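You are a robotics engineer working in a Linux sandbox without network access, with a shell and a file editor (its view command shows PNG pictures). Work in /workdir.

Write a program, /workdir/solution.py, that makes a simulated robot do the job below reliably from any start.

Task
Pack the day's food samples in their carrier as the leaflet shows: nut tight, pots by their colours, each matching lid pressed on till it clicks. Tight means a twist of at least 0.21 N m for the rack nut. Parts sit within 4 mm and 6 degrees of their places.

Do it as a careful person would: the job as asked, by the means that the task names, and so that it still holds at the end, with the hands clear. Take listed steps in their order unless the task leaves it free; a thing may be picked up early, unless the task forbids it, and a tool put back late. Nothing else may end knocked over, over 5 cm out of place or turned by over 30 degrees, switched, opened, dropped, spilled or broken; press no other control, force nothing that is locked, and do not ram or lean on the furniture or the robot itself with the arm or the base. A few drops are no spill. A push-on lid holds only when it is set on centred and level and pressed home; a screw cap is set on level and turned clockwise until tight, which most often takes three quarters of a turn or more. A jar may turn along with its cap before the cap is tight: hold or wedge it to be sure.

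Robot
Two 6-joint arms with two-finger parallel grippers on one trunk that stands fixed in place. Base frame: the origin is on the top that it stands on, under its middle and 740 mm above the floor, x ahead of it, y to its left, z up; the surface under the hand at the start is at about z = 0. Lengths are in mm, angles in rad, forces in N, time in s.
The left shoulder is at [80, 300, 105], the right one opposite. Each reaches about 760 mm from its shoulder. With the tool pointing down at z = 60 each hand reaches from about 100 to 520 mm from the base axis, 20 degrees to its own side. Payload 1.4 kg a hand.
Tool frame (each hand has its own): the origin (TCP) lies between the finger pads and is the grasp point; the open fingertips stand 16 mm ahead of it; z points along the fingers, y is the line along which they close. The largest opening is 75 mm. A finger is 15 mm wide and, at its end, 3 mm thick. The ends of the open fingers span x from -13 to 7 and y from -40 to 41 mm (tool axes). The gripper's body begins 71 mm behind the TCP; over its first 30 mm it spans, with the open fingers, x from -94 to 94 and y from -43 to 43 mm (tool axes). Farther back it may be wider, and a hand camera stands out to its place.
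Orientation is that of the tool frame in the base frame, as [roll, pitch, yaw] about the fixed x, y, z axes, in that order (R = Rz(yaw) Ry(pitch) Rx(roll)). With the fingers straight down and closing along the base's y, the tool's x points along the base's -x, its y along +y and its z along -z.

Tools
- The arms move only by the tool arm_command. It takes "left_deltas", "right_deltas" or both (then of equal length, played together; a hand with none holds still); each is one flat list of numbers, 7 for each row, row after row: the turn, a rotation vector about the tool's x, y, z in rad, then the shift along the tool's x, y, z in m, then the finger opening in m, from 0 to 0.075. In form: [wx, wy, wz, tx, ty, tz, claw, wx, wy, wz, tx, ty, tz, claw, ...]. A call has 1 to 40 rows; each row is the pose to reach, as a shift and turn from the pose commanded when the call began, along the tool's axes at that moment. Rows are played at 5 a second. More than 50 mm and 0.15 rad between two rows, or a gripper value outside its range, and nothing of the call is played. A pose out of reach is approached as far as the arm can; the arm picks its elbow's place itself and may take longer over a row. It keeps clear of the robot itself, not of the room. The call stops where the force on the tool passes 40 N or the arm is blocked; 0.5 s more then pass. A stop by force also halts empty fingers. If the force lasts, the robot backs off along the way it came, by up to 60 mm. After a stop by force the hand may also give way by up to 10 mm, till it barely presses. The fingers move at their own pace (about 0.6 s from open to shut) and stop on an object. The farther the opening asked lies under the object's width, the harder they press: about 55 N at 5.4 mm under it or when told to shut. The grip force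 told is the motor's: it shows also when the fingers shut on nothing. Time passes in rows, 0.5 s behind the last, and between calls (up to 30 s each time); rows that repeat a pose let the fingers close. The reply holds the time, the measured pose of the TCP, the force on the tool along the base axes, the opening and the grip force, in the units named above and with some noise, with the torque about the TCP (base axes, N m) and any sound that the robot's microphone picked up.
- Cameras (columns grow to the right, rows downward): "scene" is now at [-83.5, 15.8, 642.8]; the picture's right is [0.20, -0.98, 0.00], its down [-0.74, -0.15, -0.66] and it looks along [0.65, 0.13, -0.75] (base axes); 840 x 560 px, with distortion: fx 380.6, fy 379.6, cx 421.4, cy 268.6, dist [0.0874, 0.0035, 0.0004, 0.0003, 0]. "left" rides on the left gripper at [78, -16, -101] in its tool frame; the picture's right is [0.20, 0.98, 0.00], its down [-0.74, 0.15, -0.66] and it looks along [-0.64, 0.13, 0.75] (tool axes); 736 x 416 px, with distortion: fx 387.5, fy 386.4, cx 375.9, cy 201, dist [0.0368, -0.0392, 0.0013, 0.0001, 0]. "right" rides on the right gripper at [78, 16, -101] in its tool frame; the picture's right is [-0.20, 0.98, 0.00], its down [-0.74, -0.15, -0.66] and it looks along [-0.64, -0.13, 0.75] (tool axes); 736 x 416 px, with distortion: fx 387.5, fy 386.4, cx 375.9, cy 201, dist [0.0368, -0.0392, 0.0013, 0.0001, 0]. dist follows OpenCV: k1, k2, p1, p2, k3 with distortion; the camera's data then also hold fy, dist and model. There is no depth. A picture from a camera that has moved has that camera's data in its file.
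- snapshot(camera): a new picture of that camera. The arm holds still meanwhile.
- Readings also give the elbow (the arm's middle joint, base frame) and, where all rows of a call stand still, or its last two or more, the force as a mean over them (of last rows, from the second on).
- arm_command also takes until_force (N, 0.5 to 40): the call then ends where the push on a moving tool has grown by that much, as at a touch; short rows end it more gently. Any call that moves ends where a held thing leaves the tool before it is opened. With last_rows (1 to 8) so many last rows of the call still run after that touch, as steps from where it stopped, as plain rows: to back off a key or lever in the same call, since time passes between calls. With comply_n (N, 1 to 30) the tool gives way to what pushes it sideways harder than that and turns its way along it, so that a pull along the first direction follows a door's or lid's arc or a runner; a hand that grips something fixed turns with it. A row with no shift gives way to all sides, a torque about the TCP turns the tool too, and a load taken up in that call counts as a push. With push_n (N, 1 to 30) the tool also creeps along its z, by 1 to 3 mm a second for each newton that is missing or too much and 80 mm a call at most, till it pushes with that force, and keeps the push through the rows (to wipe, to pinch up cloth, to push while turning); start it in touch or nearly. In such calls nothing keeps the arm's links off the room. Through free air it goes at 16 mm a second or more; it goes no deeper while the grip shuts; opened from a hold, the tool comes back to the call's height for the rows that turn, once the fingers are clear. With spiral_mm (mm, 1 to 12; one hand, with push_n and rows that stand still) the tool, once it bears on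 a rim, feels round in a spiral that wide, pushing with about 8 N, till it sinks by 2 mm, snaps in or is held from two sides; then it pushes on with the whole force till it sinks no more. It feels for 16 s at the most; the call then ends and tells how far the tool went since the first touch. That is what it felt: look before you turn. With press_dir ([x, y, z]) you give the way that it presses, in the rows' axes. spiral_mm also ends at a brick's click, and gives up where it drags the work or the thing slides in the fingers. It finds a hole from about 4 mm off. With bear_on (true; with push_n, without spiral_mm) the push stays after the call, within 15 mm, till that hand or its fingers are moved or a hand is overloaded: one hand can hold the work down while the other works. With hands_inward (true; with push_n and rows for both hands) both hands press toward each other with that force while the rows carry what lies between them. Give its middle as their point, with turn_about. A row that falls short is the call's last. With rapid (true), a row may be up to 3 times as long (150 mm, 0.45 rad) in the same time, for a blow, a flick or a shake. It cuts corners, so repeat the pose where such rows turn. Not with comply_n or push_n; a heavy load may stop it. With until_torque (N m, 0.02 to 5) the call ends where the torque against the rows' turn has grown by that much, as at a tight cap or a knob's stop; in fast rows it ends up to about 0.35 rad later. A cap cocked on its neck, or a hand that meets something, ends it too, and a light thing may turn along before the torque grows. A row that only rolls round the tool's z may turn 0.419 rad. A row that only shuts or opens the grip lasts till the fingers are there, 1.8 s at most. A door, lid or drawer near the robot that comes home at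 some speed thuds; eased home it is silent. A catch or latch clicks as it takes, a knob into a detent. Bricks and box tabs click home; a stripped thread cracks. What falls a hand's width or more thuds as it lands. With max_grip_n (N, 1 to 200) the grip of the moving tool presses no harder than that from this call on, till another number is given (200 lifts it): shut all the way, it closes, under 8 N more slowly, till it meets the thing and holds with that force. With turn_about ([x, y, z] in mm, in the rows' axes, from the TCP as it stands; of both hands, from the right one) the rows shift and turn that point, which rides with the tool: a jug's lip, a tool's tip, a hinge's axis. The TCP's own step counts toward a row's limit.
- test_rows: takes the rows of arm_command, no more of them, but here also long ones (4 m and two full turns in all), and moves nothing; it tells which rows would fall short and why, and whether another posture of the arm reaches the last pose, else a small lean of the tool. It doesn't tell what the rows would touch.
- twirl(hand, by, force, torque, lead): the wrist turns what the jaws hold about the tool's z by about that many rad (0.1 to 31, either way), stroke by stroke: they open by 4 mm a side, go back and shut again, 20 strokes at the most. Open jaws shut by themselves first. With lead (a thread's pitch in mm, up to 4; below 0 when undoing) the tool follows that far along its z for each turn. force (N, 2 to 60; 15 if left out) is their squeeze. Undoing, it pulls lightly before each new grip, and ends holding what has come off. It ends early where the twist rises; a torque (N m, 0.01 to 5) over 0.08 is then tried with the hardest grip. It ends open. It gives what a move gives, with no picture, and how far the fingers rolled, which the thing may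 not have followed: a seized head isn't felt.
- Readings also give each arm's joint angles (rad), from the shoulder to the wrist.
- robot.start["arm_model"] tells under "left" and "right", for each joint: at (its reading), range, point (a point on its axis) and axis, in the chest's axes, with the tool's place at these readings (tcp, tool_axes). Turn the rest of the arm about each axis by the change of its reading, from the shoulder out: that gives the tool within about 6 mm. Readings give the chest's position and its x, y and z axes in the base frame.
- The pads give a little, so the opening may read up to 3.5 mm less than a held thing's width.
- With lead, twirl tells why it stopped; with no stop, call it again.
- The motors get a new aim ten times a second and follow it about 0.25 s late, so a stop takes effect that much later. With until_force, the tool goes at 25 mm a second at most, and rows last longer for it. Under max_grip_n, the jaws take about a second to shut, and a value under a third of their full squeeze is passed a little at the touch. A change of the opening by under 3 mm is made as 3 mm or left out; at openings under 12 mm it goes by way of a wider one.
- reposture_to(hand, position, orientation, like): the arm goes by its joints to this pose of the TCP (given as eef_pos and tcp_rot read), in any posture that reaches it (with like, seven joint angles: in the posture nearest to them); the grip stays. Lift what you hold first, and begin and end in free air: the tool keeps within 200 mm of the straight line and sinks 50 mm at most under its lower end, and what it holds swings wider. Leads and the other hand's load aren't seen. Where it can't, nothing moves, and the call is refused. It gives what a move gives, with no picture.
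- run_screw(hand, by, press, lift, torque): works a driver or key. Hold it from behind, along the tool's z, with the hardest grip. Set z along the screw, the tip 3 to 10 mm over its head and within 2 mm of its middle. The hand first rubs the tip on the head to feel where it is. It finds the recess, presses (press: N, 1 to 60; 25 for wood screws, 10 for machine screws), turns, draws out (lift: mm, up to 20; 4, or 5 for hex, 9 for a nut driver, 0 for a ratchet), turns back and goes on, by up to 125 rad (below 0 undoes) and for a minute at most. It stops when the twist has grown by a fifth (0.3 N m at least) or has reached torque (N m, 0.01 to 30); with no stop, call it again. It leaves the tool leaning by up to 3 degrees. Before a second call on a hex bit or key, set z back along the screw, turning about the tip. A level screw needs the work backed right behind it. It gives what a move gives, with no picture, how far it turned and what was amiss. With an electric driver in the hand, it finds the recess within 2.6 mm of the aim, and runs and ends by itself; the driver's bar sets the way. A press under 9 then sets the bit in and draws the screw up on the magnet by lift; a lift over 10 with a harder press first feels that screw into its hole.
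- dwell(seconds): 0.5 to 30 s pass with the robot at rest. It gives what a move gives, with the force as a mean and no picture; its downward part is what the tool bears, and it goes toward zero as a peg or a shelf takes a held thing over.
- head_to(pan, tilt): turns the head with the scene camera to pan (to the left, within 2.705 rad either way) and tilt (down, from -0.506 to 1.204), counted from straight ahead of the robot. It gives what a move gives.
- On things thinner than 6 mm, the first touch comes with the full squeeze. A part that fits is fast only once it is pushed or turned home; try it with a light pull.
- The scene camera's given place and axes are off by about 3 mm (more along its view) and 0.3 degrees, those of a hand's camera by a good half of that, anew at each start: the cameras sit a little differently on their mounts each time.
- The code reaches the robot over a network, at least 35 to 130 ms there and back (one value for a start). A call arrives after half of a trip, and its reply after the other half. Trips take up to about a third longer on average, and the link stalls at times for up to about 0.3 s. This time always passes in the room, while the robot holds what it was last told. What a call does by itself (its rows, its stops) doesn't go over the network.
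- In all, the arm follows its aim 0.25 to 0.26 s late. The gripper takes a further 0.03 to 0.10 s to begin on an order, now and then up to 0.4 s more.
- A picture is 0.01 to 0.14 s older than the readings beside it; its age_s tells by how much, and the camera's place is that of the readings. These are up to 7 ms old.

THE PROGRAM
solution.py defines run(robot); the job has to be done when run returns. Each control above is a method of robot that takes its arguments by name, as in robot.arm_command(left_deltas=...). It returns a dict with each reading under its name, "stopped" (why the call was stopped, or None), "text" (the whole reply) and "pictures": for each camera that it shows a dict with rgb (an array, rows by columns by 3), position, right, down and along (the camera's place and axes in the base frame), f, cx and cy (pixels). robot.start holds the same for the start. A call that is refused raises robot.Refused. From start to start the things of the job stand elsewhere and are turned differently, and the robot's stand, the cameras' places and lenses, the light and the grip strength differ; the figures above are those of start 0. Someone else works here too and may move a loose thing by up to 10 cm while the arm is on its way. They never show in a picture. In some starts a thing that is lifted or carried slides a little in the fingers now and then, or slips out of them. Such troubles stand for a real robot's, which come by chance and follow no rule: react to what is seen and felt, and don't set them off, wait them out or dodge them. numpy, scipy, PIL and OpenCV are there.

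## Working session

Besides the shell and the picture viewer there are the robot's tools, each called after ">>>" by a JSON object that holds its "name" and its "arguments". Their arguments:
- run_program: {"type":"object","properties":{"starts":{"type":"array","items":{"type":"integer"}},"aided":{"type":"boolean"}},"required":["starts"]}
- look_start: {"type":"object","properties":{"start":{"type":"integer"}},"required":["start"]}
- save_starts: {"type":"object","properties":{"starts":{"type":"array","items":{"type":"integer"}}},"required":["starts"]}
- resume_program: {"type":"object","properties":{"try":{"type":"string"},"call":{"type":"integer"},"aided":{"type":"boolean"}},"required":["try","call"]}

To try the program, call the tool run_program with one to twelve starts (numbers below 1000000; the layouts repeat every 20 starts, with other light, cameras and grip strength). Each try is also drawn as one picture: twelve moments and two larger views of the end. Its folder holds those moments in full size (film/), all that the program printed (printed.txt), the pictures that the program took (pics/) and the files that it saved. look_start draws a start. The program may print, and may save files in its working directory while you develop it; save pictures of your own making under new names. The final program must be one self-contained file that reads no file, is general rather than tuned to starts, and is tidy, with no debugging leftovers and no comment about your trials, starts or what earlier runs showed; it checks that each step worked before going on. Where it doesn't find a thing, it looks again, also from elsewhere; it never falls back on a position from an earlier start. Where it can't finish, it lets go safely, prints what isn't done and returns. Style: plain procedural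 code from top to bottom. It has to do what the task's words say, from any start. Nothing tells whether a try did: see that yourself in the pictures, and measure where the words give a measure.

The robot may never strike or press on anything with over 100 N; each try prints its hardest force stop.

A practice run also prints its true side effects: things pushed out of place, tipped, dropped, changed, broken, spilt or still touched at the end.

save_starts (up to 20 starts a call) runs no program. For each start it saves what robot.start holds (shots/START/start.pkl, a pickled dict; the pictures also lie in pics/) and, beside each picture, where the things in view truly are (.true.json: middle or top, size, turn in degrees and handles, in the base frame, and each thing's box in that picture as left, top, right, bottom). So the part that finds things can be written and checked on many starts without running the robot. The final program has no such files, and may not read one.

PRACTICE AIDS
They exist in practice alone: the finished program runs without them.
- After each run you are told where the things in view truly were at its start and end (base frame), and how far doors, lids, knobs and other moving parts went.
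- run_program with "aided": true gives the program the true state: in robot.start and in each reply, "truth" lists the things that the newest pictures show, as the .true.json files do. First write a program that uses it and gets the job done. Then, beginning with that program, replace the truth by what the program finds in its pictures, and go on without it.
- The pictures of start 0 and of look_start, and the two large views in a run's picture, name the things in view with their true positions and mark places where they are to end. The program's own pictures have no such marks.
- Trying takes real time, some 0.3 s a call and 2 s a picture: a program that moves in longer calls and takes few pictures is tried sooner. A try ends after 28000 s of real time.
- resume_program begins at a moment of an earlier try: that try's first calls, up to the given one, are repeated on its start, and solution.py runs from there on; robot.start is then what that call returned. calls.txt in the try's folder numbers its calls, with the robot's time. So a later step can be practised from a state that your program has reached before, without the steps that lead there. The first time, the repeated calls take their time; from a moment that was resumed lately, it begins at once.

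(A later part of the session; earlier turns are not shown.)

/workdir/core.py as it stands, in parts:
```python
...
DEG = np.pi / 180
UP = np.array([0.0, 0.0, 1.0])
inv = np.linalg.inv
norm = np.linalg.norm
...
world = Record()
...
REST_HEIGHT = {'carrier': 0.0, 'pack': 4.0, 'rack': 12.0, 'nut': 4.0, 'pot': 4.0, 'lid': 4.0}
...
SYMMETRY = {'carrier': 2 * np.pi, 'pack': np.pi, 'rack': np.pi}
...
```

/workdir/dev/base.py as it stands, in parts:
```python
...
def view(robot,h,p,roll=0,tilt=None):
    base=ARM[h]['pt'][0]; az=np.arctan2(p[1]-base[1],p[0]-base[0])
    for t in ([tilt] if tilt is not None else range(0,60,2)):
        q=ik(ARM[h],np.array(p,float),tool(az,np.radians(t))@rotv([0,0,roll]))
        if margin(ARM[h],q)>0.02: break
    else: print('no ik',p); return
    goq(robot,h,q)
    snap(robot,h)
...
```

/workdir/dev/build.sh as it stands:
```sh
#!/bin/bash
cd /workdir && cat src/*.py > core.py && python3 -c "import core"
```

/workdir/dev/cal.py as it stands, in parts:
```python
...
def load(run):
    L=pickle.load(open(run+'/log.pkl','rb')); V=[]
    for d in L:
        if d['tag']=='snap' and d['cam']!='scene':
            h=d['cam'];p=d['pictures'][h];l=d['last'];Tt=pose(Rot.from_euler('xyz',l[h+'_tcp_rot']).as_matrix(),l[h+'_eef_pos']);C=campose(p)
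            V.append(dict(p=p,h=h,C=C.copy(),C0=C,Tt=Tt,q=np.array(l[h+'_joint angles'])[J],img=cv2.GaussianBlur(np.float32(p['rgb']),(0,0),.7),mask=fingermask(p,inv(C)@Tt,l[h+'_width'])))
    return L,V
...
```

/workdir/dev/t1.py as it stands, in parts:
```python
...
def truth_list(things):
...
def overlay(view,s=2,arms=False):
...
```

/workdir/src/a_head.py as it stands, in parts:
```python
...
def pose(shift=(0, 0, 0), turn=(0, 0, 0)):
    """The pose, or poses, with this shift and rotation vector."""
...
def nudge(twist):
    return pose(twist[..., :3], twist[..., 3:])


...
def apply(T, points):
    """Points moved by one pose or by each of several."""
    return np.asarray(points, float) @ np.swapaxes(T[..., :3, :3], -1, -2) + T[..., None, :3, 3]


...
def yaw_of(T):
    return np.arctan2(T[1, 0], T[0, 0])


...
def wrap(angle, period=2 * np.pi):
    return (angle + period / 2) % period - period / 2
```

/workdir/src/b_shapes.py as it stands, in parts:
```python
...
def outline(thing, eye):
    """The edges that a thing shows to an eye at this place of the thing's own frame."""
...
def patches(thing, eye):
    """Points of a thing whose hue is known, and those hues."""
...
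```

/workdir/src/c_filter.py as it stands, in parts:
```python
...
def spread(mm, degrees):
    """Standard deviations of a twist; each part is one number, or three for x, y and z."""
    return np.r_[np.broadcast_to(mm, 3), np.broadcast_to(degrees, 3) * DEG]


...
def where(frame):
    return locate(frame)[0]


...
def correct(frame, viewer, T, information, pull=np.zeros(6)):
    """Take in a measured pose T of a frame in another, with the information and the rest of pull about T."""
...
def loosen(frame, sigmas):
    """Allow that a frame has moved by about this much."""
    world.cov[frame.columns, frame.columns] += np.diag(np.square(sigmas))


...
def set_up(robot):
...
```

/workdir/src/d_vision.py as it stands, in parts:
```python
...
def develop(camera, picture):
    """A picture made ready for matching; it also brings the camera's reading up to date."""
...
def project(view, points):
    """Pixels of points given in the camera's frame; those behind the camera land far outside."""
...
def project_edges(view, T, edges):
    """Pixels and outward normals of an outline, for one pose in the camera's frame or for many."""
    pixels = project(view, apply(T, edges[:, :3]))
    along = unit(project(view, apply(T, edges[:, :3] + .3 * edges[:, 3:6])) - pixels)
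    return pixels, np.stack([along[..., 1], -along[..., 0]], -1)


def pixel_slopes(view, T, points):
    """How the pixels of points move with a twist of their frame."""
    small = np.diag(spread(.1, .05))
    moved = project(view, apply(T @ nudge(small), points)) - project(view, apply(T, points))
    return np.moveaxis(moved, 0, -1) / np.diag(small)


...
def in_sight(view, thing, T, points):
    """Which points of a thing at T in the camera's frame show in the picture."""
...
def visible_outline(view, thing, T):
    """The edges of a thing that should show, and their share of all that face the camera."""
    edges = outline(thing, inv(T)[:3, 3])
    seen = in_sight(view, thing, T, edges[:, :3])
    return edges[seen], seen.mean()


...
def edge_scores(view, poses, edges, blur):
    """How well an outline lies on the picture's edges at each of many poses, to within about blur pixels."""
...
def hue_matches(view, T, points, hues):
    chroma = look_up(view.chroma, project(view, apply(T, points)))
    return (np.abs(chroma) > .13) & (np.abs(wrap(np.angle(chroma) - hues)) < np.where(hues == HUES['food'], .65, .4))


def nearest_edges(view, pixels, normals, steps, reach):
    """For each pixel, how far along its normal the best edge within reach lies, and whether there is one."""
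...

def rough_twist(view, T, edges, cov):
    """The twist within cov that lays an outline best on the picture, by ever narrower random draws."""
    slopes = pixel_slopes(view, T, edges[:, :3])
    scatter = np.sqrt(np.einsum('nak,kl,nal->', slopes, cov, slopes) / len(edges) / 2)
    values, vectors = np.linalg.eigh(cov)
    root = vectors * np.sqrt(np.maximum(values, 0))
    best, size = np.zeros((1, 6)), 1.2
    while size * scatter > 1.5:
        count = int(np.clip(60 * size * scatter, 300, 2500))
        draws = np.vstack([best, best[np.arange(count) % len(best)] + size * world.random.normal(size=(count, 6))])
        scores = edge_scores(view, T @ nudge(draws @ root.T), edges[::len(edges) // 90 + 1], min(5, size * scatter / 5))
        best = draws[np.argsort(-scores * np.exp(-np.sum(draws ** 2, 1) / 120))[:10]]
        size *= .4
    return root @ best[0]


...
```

View /workdir/v/o_scene.png

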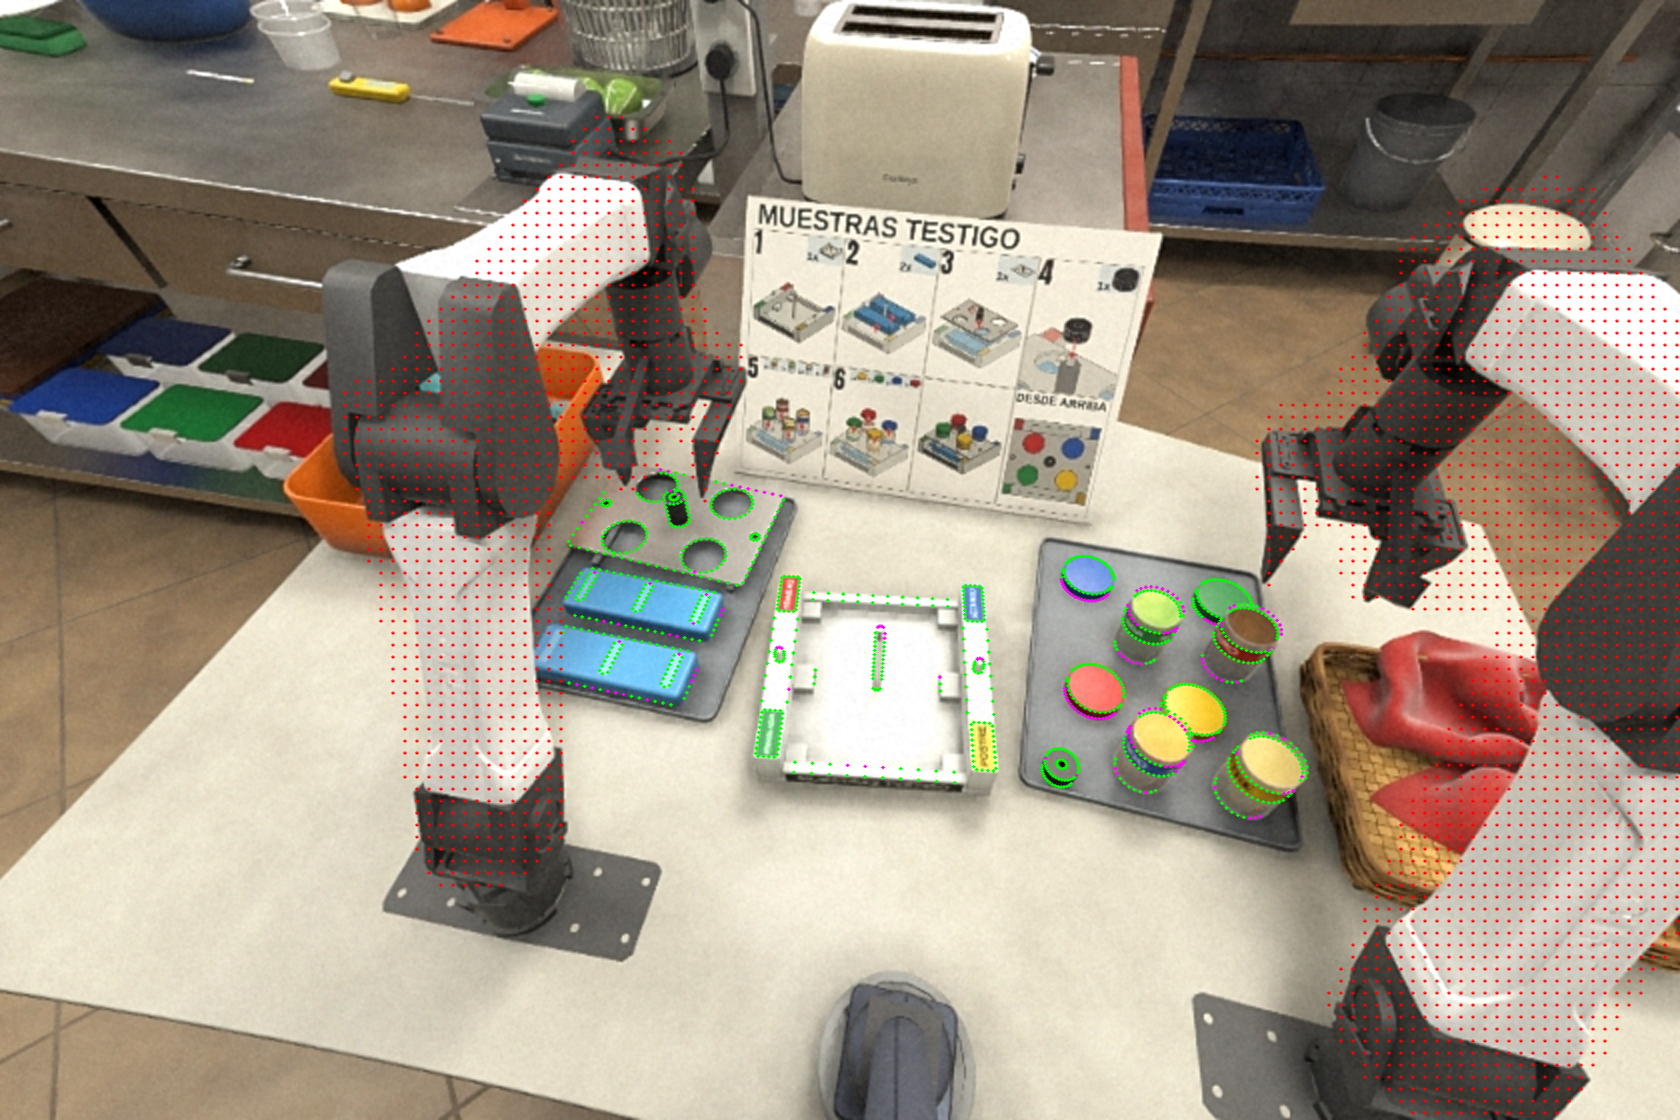

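View /workdir/v/o_right.png

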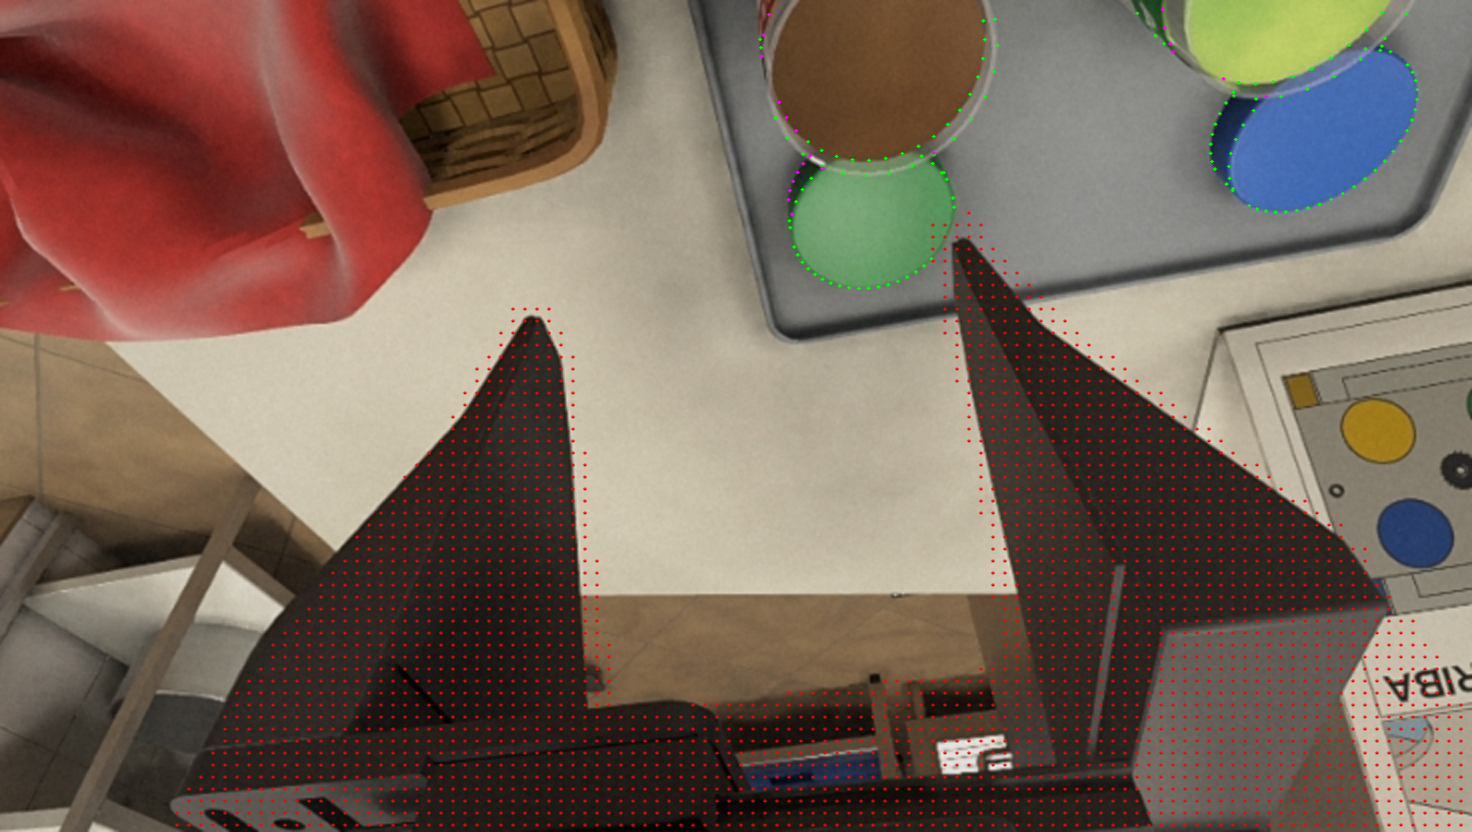

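```bash
cd /workdir && python3 - <<'E'
s=open('src/d_vision.py').read()
a=s.index('def rough_twist');
s=s[:a]+'''def rough_scores(view, poses, edges, spots, blur):
    """How well a thing's outline and hues agree with the picture at each of many poses."""
    scores = blur * edge_scores(view, poses, edges[::len(edges) // 90 + 1], blur)
    return scores + .5 * hue_matches(view, poses, *spots).mean(1) if len(spots[1]) else scores


def pixel_scatter(view, T, points, cov):
    slopes = pixel_slopes(view, T, points)
    return np.sqrt(np.einsum('nak,kl,nal->', slopes, cov, slopes) / len(points) / 2)


def visible_patches(view, thing, T):
    points, hues = patches(thing, inv(T)[:3, 3])
    seen = in_sight(view, thing, T, points)
    return points[seen], hues[seen]


def rough_twist(view, thing, T, edges, cov):
    """The twist within cov that lays an outline best on the picture, by ever narrower random draws."""
    scatter = pixel_scatter(view, T, edges[:, :3], cov)
    values, vectors = np.linalg.eigh(cov)
    root = vectors * np.sqrt(np.maximum(values, 0))
    best, size, spots = np.zeros((1, 6)), 1.2, visible_patches(view, thing, T)
    while size * scatter > 1.5:
        count = int(np.clip(8 * (size * scatter) ** 2, 300, 6000))
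        draws = np.vstack([best, best[np.arange(count) % len(best)] + size * world.random.normal(size=(count, 6))])
        scores = rough_scores(view, T @ nudge(draws @ root.T), edges, spots, np.clip(size * scatter / 5, 1, 8))
        best = draws[np.argsort(-scores * np.exp(-np.sum(draws ** 2, 1) / 120))[:10]]
        size *= .4
    return root @ best[0]


def match(view, thing, T, cov):
    """Fit a thing's outline to a picture, near the pose T in the camera's frame; None if too little shows."""
    edges, share = visible_outline(view, thing, T)
    if len(edges) < 14:
        return None
    twist = rough_twist(view, thing, T, edges, cov)
    for turn, reach in enumerate((4, 3, 3, 2, 2, 2)):
        at = T @ nudge(twist)
        if turn % 3 == 0:
            edges, share = visible_outline(view, thing, at)
        if len(edges) < 14:
            return None
        pixels, normals = project_edges(view, at, edges)
        misses, exists = nearest_edges(view, pixels, normals, edges[:, 9], reach)
        slopes = np.einsum('na,nak->nk', normals, pixel_slopes(view, at, edges[:, :3]))
        weights = exists / (1 + (misses / (.3 * reach)) ** 2) ** (1 if reach > 2 else 2)
        weights *= 4 * min(1, 16 / max(weights.sum(), 1))
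        information, pull = (slopes.T * weights) @ slopes, (slopes.T * weights) @ misses
        twist = np.linalg.solve(np.eye(6) + cov @ information, cov @ (pull + information @ twist))
    spots = visible_patches(view, thing, at)
    coloured = hue_matches(view, at, *spots).mean() if len(spots[1]) > 2 else 1
    merit = np.mean(exists & (np.abs(misses) < .9)) * min(1, coloured / .7)
    return Record(T=at, twist=twist, information=information, pull=pull, share=share, merit=merit)


def likely_poses(view, thing, middle, radius):
    """The few upright poses in the room, within radius of a point, where a picture most suggests a thing."""
    eye = where(view.camera)
    pitch = 7 if thing.kind in SYMMETRY else 3
    places = np.mgrid[90:600:pitch, -500:500:pitch, 0:1].reshape(3, -1).T + UP * REST_HEIGHT[thing.kind]
    places = places[norm(places[:, :2] - middle[:2], axis=1) < radius]
    pixels = project(view, apply(inv(eye), places))
    places = places[np.all((pixels > 0) & (pixels < view.image.shape[1::-1]), 1)]
    if not len(places):
        return []
    sight = eye[:3, 3] - places
    if thing.kind in SYMMETRY:
        yaws, local_eye = np.arange(0, SYMMETRY[thing.kind], 6 * DEG)[:, None], np.array([1, 1, 5e3])
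    else:
        yaws = [np.arctan2(sight[:, 1], sight[:, 0])]
        local_eye = np.array([np.median(norm(sight[:, :2], axis=1)), 0, sight[0, 2]])
    edges, spots = outline(thing, local_eye), patches(thing, local_eye)
    blur = max(1, .45 * pitch * view.lens['f'] / np.median(norm(sight, axis=1)))
    poses, scores = [], []
    for yaw in yaws:
        some = pose(places, yaw[:, None] * UP)
        if len(spots[1]):
            some = some[hue_matches(view, inv(eye) @ some, *spots).mean(1) > .3]
        poses.append(some)
        scores.append(rough_scores(view, inv(eye) @ some, edges, spots, blur))
    poses = np.concatenate(poses)[np.argsort(-np.concatenate(scores))[:4000]]
    for other in world.things:
        if other.found and other is not thing and other.parent is None:
            poses = poses[norm(poses[:, :2, 3] - where(other)[:2, 3], axis=1) > 30]
    best = []
    while len(poses) and len(best) < 6:
        best.append(poses[0])
        poses = poses[norm(poses[:, :2, 3] - poses[0, :2, 3], axis=1) > 14]
    return best


def search(view, thing, middle=(0, 0), radius=1e3):
    """Look for a thing whose place isn't known, and take it in if it shows clearly."""
    sigmas = spread((3, 3, 1.5), (1, 1, 3))
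    thing.found = False
    fits = [match(view, thing, inv(where(view.camera)) @ T, np.diag(sigmas ** 2))
            for T in likely_poses(view, thing, middle, radius)]
    fits = [fit for fit in fits if fit and fit.share > .45 and fit.merit > .55]
    if fits:
        fit = max(fits, key=lambda fit: fit.merit * fit.share ** .3)
        seen_at = where(view.camera) @ fit.T
        thing.parent, thing.found = None, True
        thing.T = pose((*seen_at[:2, 3], REST_HEIGHT[thing.kind]), UP * yaw_of(seen_at))
        world.cov[thing.columns] = world.cov[:, thing.columns] = 0
        loosen(thing, spread((20, 20, .5), (.3, .3, 10)))
        correct(thing, view.camera, fit.T, fit.information, fit.pull)
    return thing.found


'''
open('src/d_vision.py','w').write(s)
E
dev/build.sh && cat > dev/t2.py <<'E'
import sys; sys.path.insert(0,'dev')
from t1 import *
om=core.match;LOGM=[]
def m2(*a):
    f=om(*a)
    if f: LOGM.append((round(f.merit,2),round(f.share,2)))
    return f
core.match=m2
for k in map(int,sys.argv[1:]):
    s=pickle.load(open(f'shots/{k}/start.pkl','rb'));set_up(Record(start=s))
    tr=truth_list(json.load(open(f'shots/{k}/pics/000_scene.true.json'))['things'])
    v=develop(world.scene,s['pictures']['scene']);t0=time.time();out=[]
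    for th in world.things:
        LOGM.clear();ok=search(v,th);c=[T for t,T in tr if t.name==th.name]
        e=min([norm(T[:2,3]-th.T[:2,3])+(100*abs(wrap(yaw_of(T)-yaw_of(th.T),SYMMETRY[th.kind])) if th.kind in SYMMETRY else 0) for T in c]+[999])
        L=sorted([l for l in LOGM if l[1]>.45],reverse=True)+[(0,0)]*2
        out.append('%s %.0f %.2f/%.2f'%(th.name[0]+th.kind[0],e,L[0][0],L[1][0]))
        if not ok or e>7: print('   !!',k,th.name,ok,e,th.T[:2,3],[T[:2,3] for T in c],[(float(a),float(b)) for a,b in LOGM])
    print(k,'%.1fs'%(time.time()-t0),' | '.join(out))
E
(python3 dev/t2.py 0 1 2 3 4 5 6 7 8 9 > v/a.txt & OMP_NUM_THREADS=1 python3 dev/t2.py 10 11 12 13 14 15 16 17 18 19 > v/b.txt; wait; cat v/a.txt v/b.txt)
```

```text
0 12.3s cc 2 0.93/0.76 | rr 3 0.92/0.43 | pp 3 0.91/0.82 | pp 3 0.81/0.47 | rp 2 0.75/0.50 | bp 2 0.63/0.22 | gp 2 0.62/0.39 | yp 2 0.90/0.40 | rl 2 0.70/0.33 | bl 3 0.68/0.00 | gl 4 0.91/0.91 | yl 3 0.83/0.00 | nn 3 0.97/0.53
1 11.2s cc 4 0.96/0.71 | rr 4 0.93/0.92 | pp 4 0.93/0.84 | pp 5 0.84/0.37 | rp 2 0.73/0.49 | bp 2 0.77/0.27 | gp 2 0.80/0.41 | yp 2 0.86/0.42 | rl 2 0.71/0.68 | bl 3 0.73/0.00 | gl 3 0.80/0.78 | yl 2 0.88/0.00 | nn 3 0.97/0.62
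2 9.7s cc 3 0.92/0.56 | rr 4 0.94/0.40 | pp 4 0.96/0.94 | pp 4 0.96/0.40 | rp 2 0.77/0.42 | bp 2 0.72/0.26 | gp 2 0.67/0.36 | yp 2 0.75/0.36 | rl 2 0.70/0.70 | bl 2 0.67/0.00 | gl 3 0.98/0.98 | yl 3 0.81/0.32 | nn 2 0.95/0.52
3 13.1s cc 5 0.96/0.96 | rr 5 0.95/0.45 | pp 6 0.98/0.94 | pp 5 0.92/0.43 | rp 5 0.84/0.51 | bp 4 0.81/0.41 | gp 5 0.84/0.44 | yp 4 0.90/0.38 | rl 4 0.83/0.23 | bl 6 0.94/0.94 | gl 6 0.98/0.98 | yl 5 0.85/0.00 | nn 5 0.98/0.57
   !! 4 green lid True 7.488350858801877 [ 468.63 -253.49] [array([ 462., -250.])] [(0.95, 0.7), (1.0, 0.67), (0.0, 0.46), (0.0, 0.25), (0.27, 0.76), (0.17, 0.9)]
   !! 4 yellow lid True 7.085449969229823 [ 324.75 -277.14] [array([ 319., -273.])] [(0.91, 0.73), (0.91, 0.73)]
4 8.9s cc 5 0.96/0.96 | rr 4 0.91/0.44 | pp 4 0.95/0.94 | pp 4 0.93/0.57 | rp 5 0.76/0.46 | bp 6 0.75/0.29 | gp 5 0.75/0.44 | yp 7 0.81/0.48 | rl 6 0.84/0.40 | bl 6 0.79/0.63 | gl 7 1.00/0.95 | yl 7 0.91/0.91 | nn 7 0.84/0.60
   !! 5 carrier True 7.346030868051378 [258.5   16.26] [array([258.,  10.])] [(0.95, 1.0), (0.75, 1.0), (0.72, 1.0), (0.33, 0.73), (0.26, 0.72), (0.35, 1.0)]
   !! 5 rack True 7.628824964192302 [367.02 260.69] [array([367., 254.])] [(0.93, 1.0), (0.37, 0.87), (0.42, 0.98), (0.4, 0.96), (0.4, 1.0), (0.34, 1.0)]
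   !! 5 pack True 7.386535278337198 [257.85 267.84] [array([186., 266.]), array([258., 261.])] [(0.72, 1.0), (0.69, 0.77), (0.31, 0.94), (0.33, 0.9), (0.26, 1.0), (0.16, 1.0)]
   !! 5 red pot True 8.39707760181732 [ 342.68 -292.04] [array([ 340., -300.])] [(0.75, 1.0), (0.46, 1.0), (0.4, 0.25), (0.23, 0.44)]
   !! 5 green pot True 7.806096150040132 [ 342.09 -212.48] [array([ 340., -220.])] [(0.67, 1.0), (0.37, 1.0), (0.37, 0.63), (0.15, 0.9), (0.21, 0.81)]
   !! 5 yellow pot True 8.14558186494361 [ 213.42 -292.61] [array([ 210., -300.])] [(0.81, 1.0), (0.44, 0.63), (0.28, 0.94), (0.25, 0.95), (0.24, 0.57), (0.31, 0.82)]
   !! 5 red lid True 7.639070692065988 [ 278.33 -173.13] [array([ 275., -180.])] [(0.76, 1.0), (0.24, 0.46), (0.75, 1.0), (0.24, 0.65), (0.33, 0.48)]
   !! 5 blue lid True 8.273969819449944 [ 413.8  -162.65] [array([ 410., -170.])] [(0.78, 1.0)]
   !! 5 green lid True 8.246969533579088 [ 414.58 -293.14] [array([ 410., -300.])] [(0.88, 0.79), (0.86, 0.79), (0.22, 0.81), (0.86, 0.79), (0.37, 0.95), (0.0, 0.41)]
   !! 5 yellow lid True 7.661793298804723 [ 279.4  -258.73] [array([ 275., -265.])] [(0.78, 0.81), (0.16, 0.51), (0.41, 0.43)]
5 10.8s cc 7 0.95/0.75 | rr 8 0.93/0.42 | pp 7 0.72/0.69 | pp 7 0.69/0.43 | rp 8 0.75/0.46 | bp 7 0.63/0.25 | gp 8 0.67/0.37 | yp 8 0.81/0.44 | rl 8 0.76/0.75 | bl 8 0.78/0.00 | gl 8 0.88/0.86 | yl 8 0.78/0.16 | nn 7 0.97/0.71
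6 9.5s cc 2 0.95/0.61 | rr 2 0.95/0.44 | pp 3 0.95/0.74 | pp 3 0.74/0.36 | rp 4 0.78/0.46 | bp 3 0.66/0.23 | gp 3 0.61/0.34 | yp 3 0.81/0.45 | rl 3 0.81/0.78 | bl 4 0.70/0.00 | gl 6 0.83/0.78 | yl 4 0.80/0.78 | nn 3 0.95/0.51
7 12.3s cc 2 0.94/0.68 | rr 2 0.95/0.90 | pp 3 0.96/0.95 | pp 3 0.85/0.61 | rp 4 0.76/0.34 | bp 3 0.73/0.30 | gp 3 0.73/0.46 | yp 3 0.86/0.49 | rl 3 0.79/0.36 | bl 4 0.86/0.83 | gl 5 0.75/0.75 | yl 5 0.95/0.95 | nn 4 0.98/0.66
8 10.3s cc 4 0.95/0.66 | rr 4 0.96/0.40 | pp 4 0.93/0.93 | pp 4 0.93/0.84 | rp 5 0.84/0.51 | bp 5 0.76/0.29 | gp 5 0.77/0.47 | yp 4 0.87/0.45 | rl 4 0.89/0.87 | bl 5 0.83/0.00 | gl 6 1.00/1.00 | yl 5 0.89/0.17 | nn 5 0.98/0.74
   !! 9 green lid True 7.0617142851190255 [ 416.04 -303.67] [array([ 410., -300.])] [(1.0, 0.79), (1.0, 0.78), (1.0, 0.79), (1.0, 0.78), (1.0, 0.79), (0.0, 0.29)]
9 8.5s cc 6 0.92/0.91 | rr 4 0.96/0.41 | pp 5 0.92/0.92 | pp 4 0.94/0.81 | rp 6 0.86/0.50 | bp 6 0.81/0.32 | gp 5 0.80/0.46 | yp 6 0.91/0.47 | rl 5 0.87/0.28 | bl 6 0.87/0.86 | gl 7 1.00/1.00 | yl 7 0.89/0.30 | nn 6 0.97/0.71
   !! 10 green lid True 7.430718898698046 [ 416.14 -304.19] [array([ 410., -300.])] [(0.86, 0.79), (0.78, 0.79), (0.9, 0.79), (0.86, 0.78), (0.76, 0.81), (0.0, 0.44)]
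10 11.3s cc 6 0.93/0.90 | rr 5 0.95/0.93 | pp 6 0.92/0.91 | pp 5 0.91/0.50 | rp 6 0.76/0.48 | bp 6 0.67/0.22 | gp 6 0.62/0.44 | yp 5 0.82/0.46 | rl 5 0.86/0.78 | bl 6 0.81/0.00 | gl 7 0.90/0.86 | yl 6 0.82/0.23 | nn 5 0.97/0.58
   !! 11 pack False 597.3546781229782 [0. 0.] [array([248., 368.]), array([320., 370.])] [(0.4, 0.75), (0.97, 0.39), (0.1, 0.43), (0.43, 0.56), (0.39, 0.65), (0.1, 0.3)]
11 9.4s cc 3 0.96/0.47 | rr 3 0.96/0.38 | pp 4 0.97/0.51 | pp 597 0.43/0.40 | rp 1 0.71/0.43 | bp 1 0.59/0.20 | gp 1 0.58/0.34 | yp 1 0.73/0.41 | rl 1 0.70/0.40 | bl 1 0.67/0.40 | gl 1 0.84/0.80 | yl 1 0.76/0.22 | nn 1 0.95/0.41
   !! 12 pack True 7.7907585374535 [314.83 375.43] [array([244., 369.]), array([316., 368.])] [(0.83, 0.66), (0.8, 0.36), (0.42, 0.69), (0.38, 0.98), (0.34, 0.77), (0.4, 0.45)]
   !! 12 pack False 597.7108398758021 [0. 0.] [array([244., 369.]), array([316., 368.])] [(0.8, 0.36), (0.37, 0.81), (0.46, 0.54), (0.09, 0.23), (0.0, 0.43), (0.23, 0.68)]
   !! 12 green pot False 408.0441152620633 [0. 0.] [array([ 390., -120.])] [(0.53, 1.0), (0.36, 1.0), (0.33, 0.77), (0.13, 1.0), (0.16, 1.0), (0.17, 1.0)]
12 11.7s cc 7 0.94/0.88 | rr 7 0.95/0.95 | pp 8 0.83/0.42 | pp 598 0.46/0.37 | rp 3 0.67/0.45 | bp 4 0.58/0.37 | gp 408 0.53/0.36 | yp 3 0.76/0.41 | rl 4 0.75/0.37 | bl 5 0.79/0.48 | gl 3 0.73/0.41 | yl 2 0.84/0.51 | nn 3 0.95/0.72
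   !! 13 yellow pot False 999 [0. 0.] [] [(0.42, 0.7), (0.24, 0.94), (0.3, 0.66), (0.19, 0.87), (0.24, 0.68), (0.25, 1.0)]
13 8.7s cc 2 0.95/0.65 | rr 2 0.96/0.47 | pp 3 0.89/0.74 | pp 2 0.74/0.37 | rp 3 0.81/0.29 | bp 3 0.73/0.29 | gp 3 0.77/0.31 | yp 999 0.42/0.30 | rl 3 0.73/0.32 | bl 3 0.79/0.00 | gl 3 0.88/0.88 | yl 3 0.90/0.39 | nn 3 0.95/0.60
14 8.6s cc 3 0.92/0.46 | rr 4 0.94/0.42 | pp 4 0.92/0.90 | pp 4 0.90/0.84 | rp 3 0.78/0.49 | bp 2 0.73/0.30 | gp 2 0.80/0.72 | yp 2 0.86/0.42 | rl 3 0.83/0.79 | bl 4 0.78/0.00 | gl 4 0.91/0.88 | yl 3 0.83/0.16 | nn 2 0.95/0.68
   !! 15 carrier True 8.837111538381839 [380.41  27.33] [array([381.,  19.])] [(0.97, 0.98), (0.47, 0.98), (0.4, 0.98), (0.24, 0.81), (0.68, 0.98), (0.19, 0.8)]
   !! 15 rack True 7.907271836649748 [412.04 282.7 ] [array([413., 275.])] [(0.97, 0.97), (0.3, 0.92), (0.4, 1.0), (0.32, 0.98), (0.36, 1.0), (0.36, 0.96)]
   !! 15 pack True 8.369157946884624 [230.16 276.11] [array([231., 268.]), array([303., 270.])] [(0.95, 0.97), (0.92, 1.0), (0.47, 0.73), (0.35, 1.0), (0.49, 1.0), (0.69, 0.78)]
   !! 15 pack True 8.888005416910213 [302.3  278.74] [array([231., 268.]), array([303., 270.])] [(0.92, 1.0), (0.39, 1.0), (0.46, 1.0), (0.69, 0.78), (0.32, 1.0), (0.38, 0.62)]
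   !! 15 red pot True 8.969126765277187 [ 380.38 -279.18] [array([ 382., -288.])] [(0.84, 1.0), (0.51, 1.0), (0.24, 0.26), (0.21, 0.35), (0.35, 0.49), (0.2, 0.56)]
   !! 15 blue pot True 7.643760603224648 [ 244.62 -211.37] [array([ 245., -219.])] [(0.82, 1.0), (0.26, 1.0), (0.17, 1.0), (0.19, 0.91), (0.19, 0.85), (0.23, 1.0)]
   !! 15 green pot True 8.22619161209057 [ 374.31 -199.8 ] [array([ 375., -208.])] [(0.72, 1.0), (0.44, 1.0), (0.34, 0.61), (0.0, 0.63), (0.17, 0.83), (0.72, 1.0)]
   !! 15 yellow pot True 8.616884793952854 [ 251.87 -290.38] [array([ 252., -299.])] [(0.9, 1.0), (0.43, 0.62), (0.25, 0.41), (0.37, 0.54), (0.37, 1.0), (0.26, 0.58)]
   !! 15 red lid True 8.055012140588701 [ 306.57 -165.96] [array([ 307., -174.])] [(0.83, 1.0), (0.36, 0.52), (0.47, 0.48), (0.17, 0.56), (0.36, 0.69)]
   !! 15 blue lid True 7.87683019980706 [ 440.5  -144.14] [array([ 440., -152.])] [(0.68, 1.0)]
   !! 15 yellow lid True 7.061353389061533 [ 314.36 -250.95] [array([ 314., -258.])] [(0.88, 0.76), (0.33, 0.57), (0.17, 0.48)]
15 9.5s cc 9 0.97/0.68 | rr 8 0.97/0.40 | pp 8 0.95/0.92 | pp 9 0.92/0.69 | rp 9 0.84/0.51 | bp 8 0.82/0.26 | gp 8 0.72/0.72 | yp 9 0.90/0.43 | rl 8 0.83/0.47 | bl 8 0.68/0.00 | gl 7 1.00/0.98 | yl 7 0.88/0.33 | nn 7 1.00/0.55
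16 10.1s cc 2 0.94/0.72 | rr 1 0.95/0.45 | pp 1 0.94/0.75 | pp 1 0.75/0.69 | rp 1 0.81/0.48 | bp 2 0.68/0.31 | gp 1 0.70/0.40 | yp 1 0.82/0.49 | rl 1 0.90/0.87 | bl 1 1.00/0.37 | gl 2 0.90/0.88 | yl 2 0.86/0.28 | nn 1 0.97/0.66
17 9.4s cc 1 0.99/0.95 | rr 1 0.95/0.45 | pp 2 0.73/0.73 | pp 3 0.73/0.72 | rp 1 0.80/0.47 | bp 1 0.60/0.26 | gp 1 0.66/0.36 | yp 1 0.85/0.47 | rl 2 0.79/0.00 | bl 2 0.73/0.00 | gl 2 0.89/0.86 | yl 2 0.88/0.85 | nn 2 0.98/0.58
   !! 18 green pot True 7.161285009418244 [ 346.02 -216.12] [array([ 340., -220.])] [(0.78, 1.0), (0.48, 1.0), (0.16, 0.62), (0.22, 1.0), (0.1, 1.0)]
   !! 18 yellow pot True 7.0560685496742535 [ 216.05 -296.36] [array([ 210., -300.])] [(0.89, 1.0), (0.43, 0.62), (0.27, 0.86), (0.29, 0.57), (0.24, 0.78), (0.38, 1.0)]
   !! 18 red lid True 7.19561948825775 [ 280.99 -176.01] [array([ 275., -180.])] [(0.78, 1.0), (0.29, 0.67), (0.78, 1.0), (0.14, 0.46)]
   !! 18 blue lid True 8.310130022274505 [ 416.96 -165.46] [array([ 410., -170.])] [(0.83, 1.0)]
   !! 18 green lid True 8.8268076769501 [ 431.95 -289.17] [array([ 424., -293.])] [(0.86, 1.0), (0.86, 1.0), (0.86, 1.0), (0.86, 1.0), (0.86, 1.0), (0.86, 1.0)]
   !! 18 yellow lid True 7.467183232273293 [ 281.47 -261.27] [array([ 275., -265.])] [(0.86, 0.78), (0.19, 0.49), (0.88, 0.76)]
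18 9.7s cc 6 0.97/0.96 | rr 6 0.95/0.48 | pp 6 0.93/0.84 | pp 6 0.84/0.83 | rp 7 0.78/0.51 | bp 6 0.77/0.27 | gp 7 0.78/0.48 | yp 7 0.89/0.43 | rl 7 0.78/0.78 | bl 8 0.83/0.00 | gl 9 0.86/0.86 | yl 7 0.88/0.86 | nn 7 0.98/0.63
   !! 19 pack True 7.165774897829053 [229.89 216.33] [array([153., 244.]), array([225., 220.])] [(0.86, 1.0), (0.84, 0.89), (0.33, 1.0), (0.72, 0.89), (0.48, 1.0), (0.48, 0.95)]
   !! 19 pack True 8.48499629071046 [159.67 241.05] [array([153., 244.]), array([225., 220.])] [(0.82, 0.89), (0.47, 1.0), (0.72, 0.89), (0.33, 0.64), (0.31, 0.74), (0.41, 0.46)]
   !! 19 yellow pot False 384.83762809787714 [0. 0.] [array([ 160., -350.])] [(0.43, 0.67), (0.33, 0.65), (0.3, 1.0), (0.29, 0.77), (0.17, 0.88)]
19 10.4s cc 5 0.85/0.57 | rr 7 0.97/0.43 | pp 7 0.86/0.84 | pp 8 0.82/0.72 | rp 4 0.86/0.13 | bp 4 0.73/0.31 | gp 5 0.80/0.32 | yp 385 0.43/0.33 | rl 4 0.83/0.39 | bl 6 0.78/0.76 | gl 7 0.88/0.77 | yl 6 0.90/0.41 | nn 5 0.95/0.61
```

```bash
cd /workdir && cat > dev/t3.py <<'E'
import sys; sys.path.insert(0,'dev')
from t1 import *
ims=[]
for k in (12,11,17,6):
    s=pickle.load(open(f'shots/{k}/start.pkl','rb'));set_up(Record(start=s))
    v=develop(world.scene,s['pictures']['scene'])
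    for th in world.things[4:]: search(v,th)
    u=project(v,apply(inv(where(world.scene)),[where(world.lids['yellow'])[:3,3]]))[0]-[15,10]
    S=5;x,y=(u*S).astype(int);o=overlay(v,S);raw=cv2.resize(v.lens['rgb'],None,fx=S,fy=S,interpolation=cv2.INTER_CUBIC)
    ims.append(np.vstack([i[y-260:y+260,x-240:x+240] for i in (raw,o)]))
cv2.imwrite('v/a.png',np.hstack(ims)[...,::-1])
E
python3 dev/t3.py
```

```text
(no output)
```

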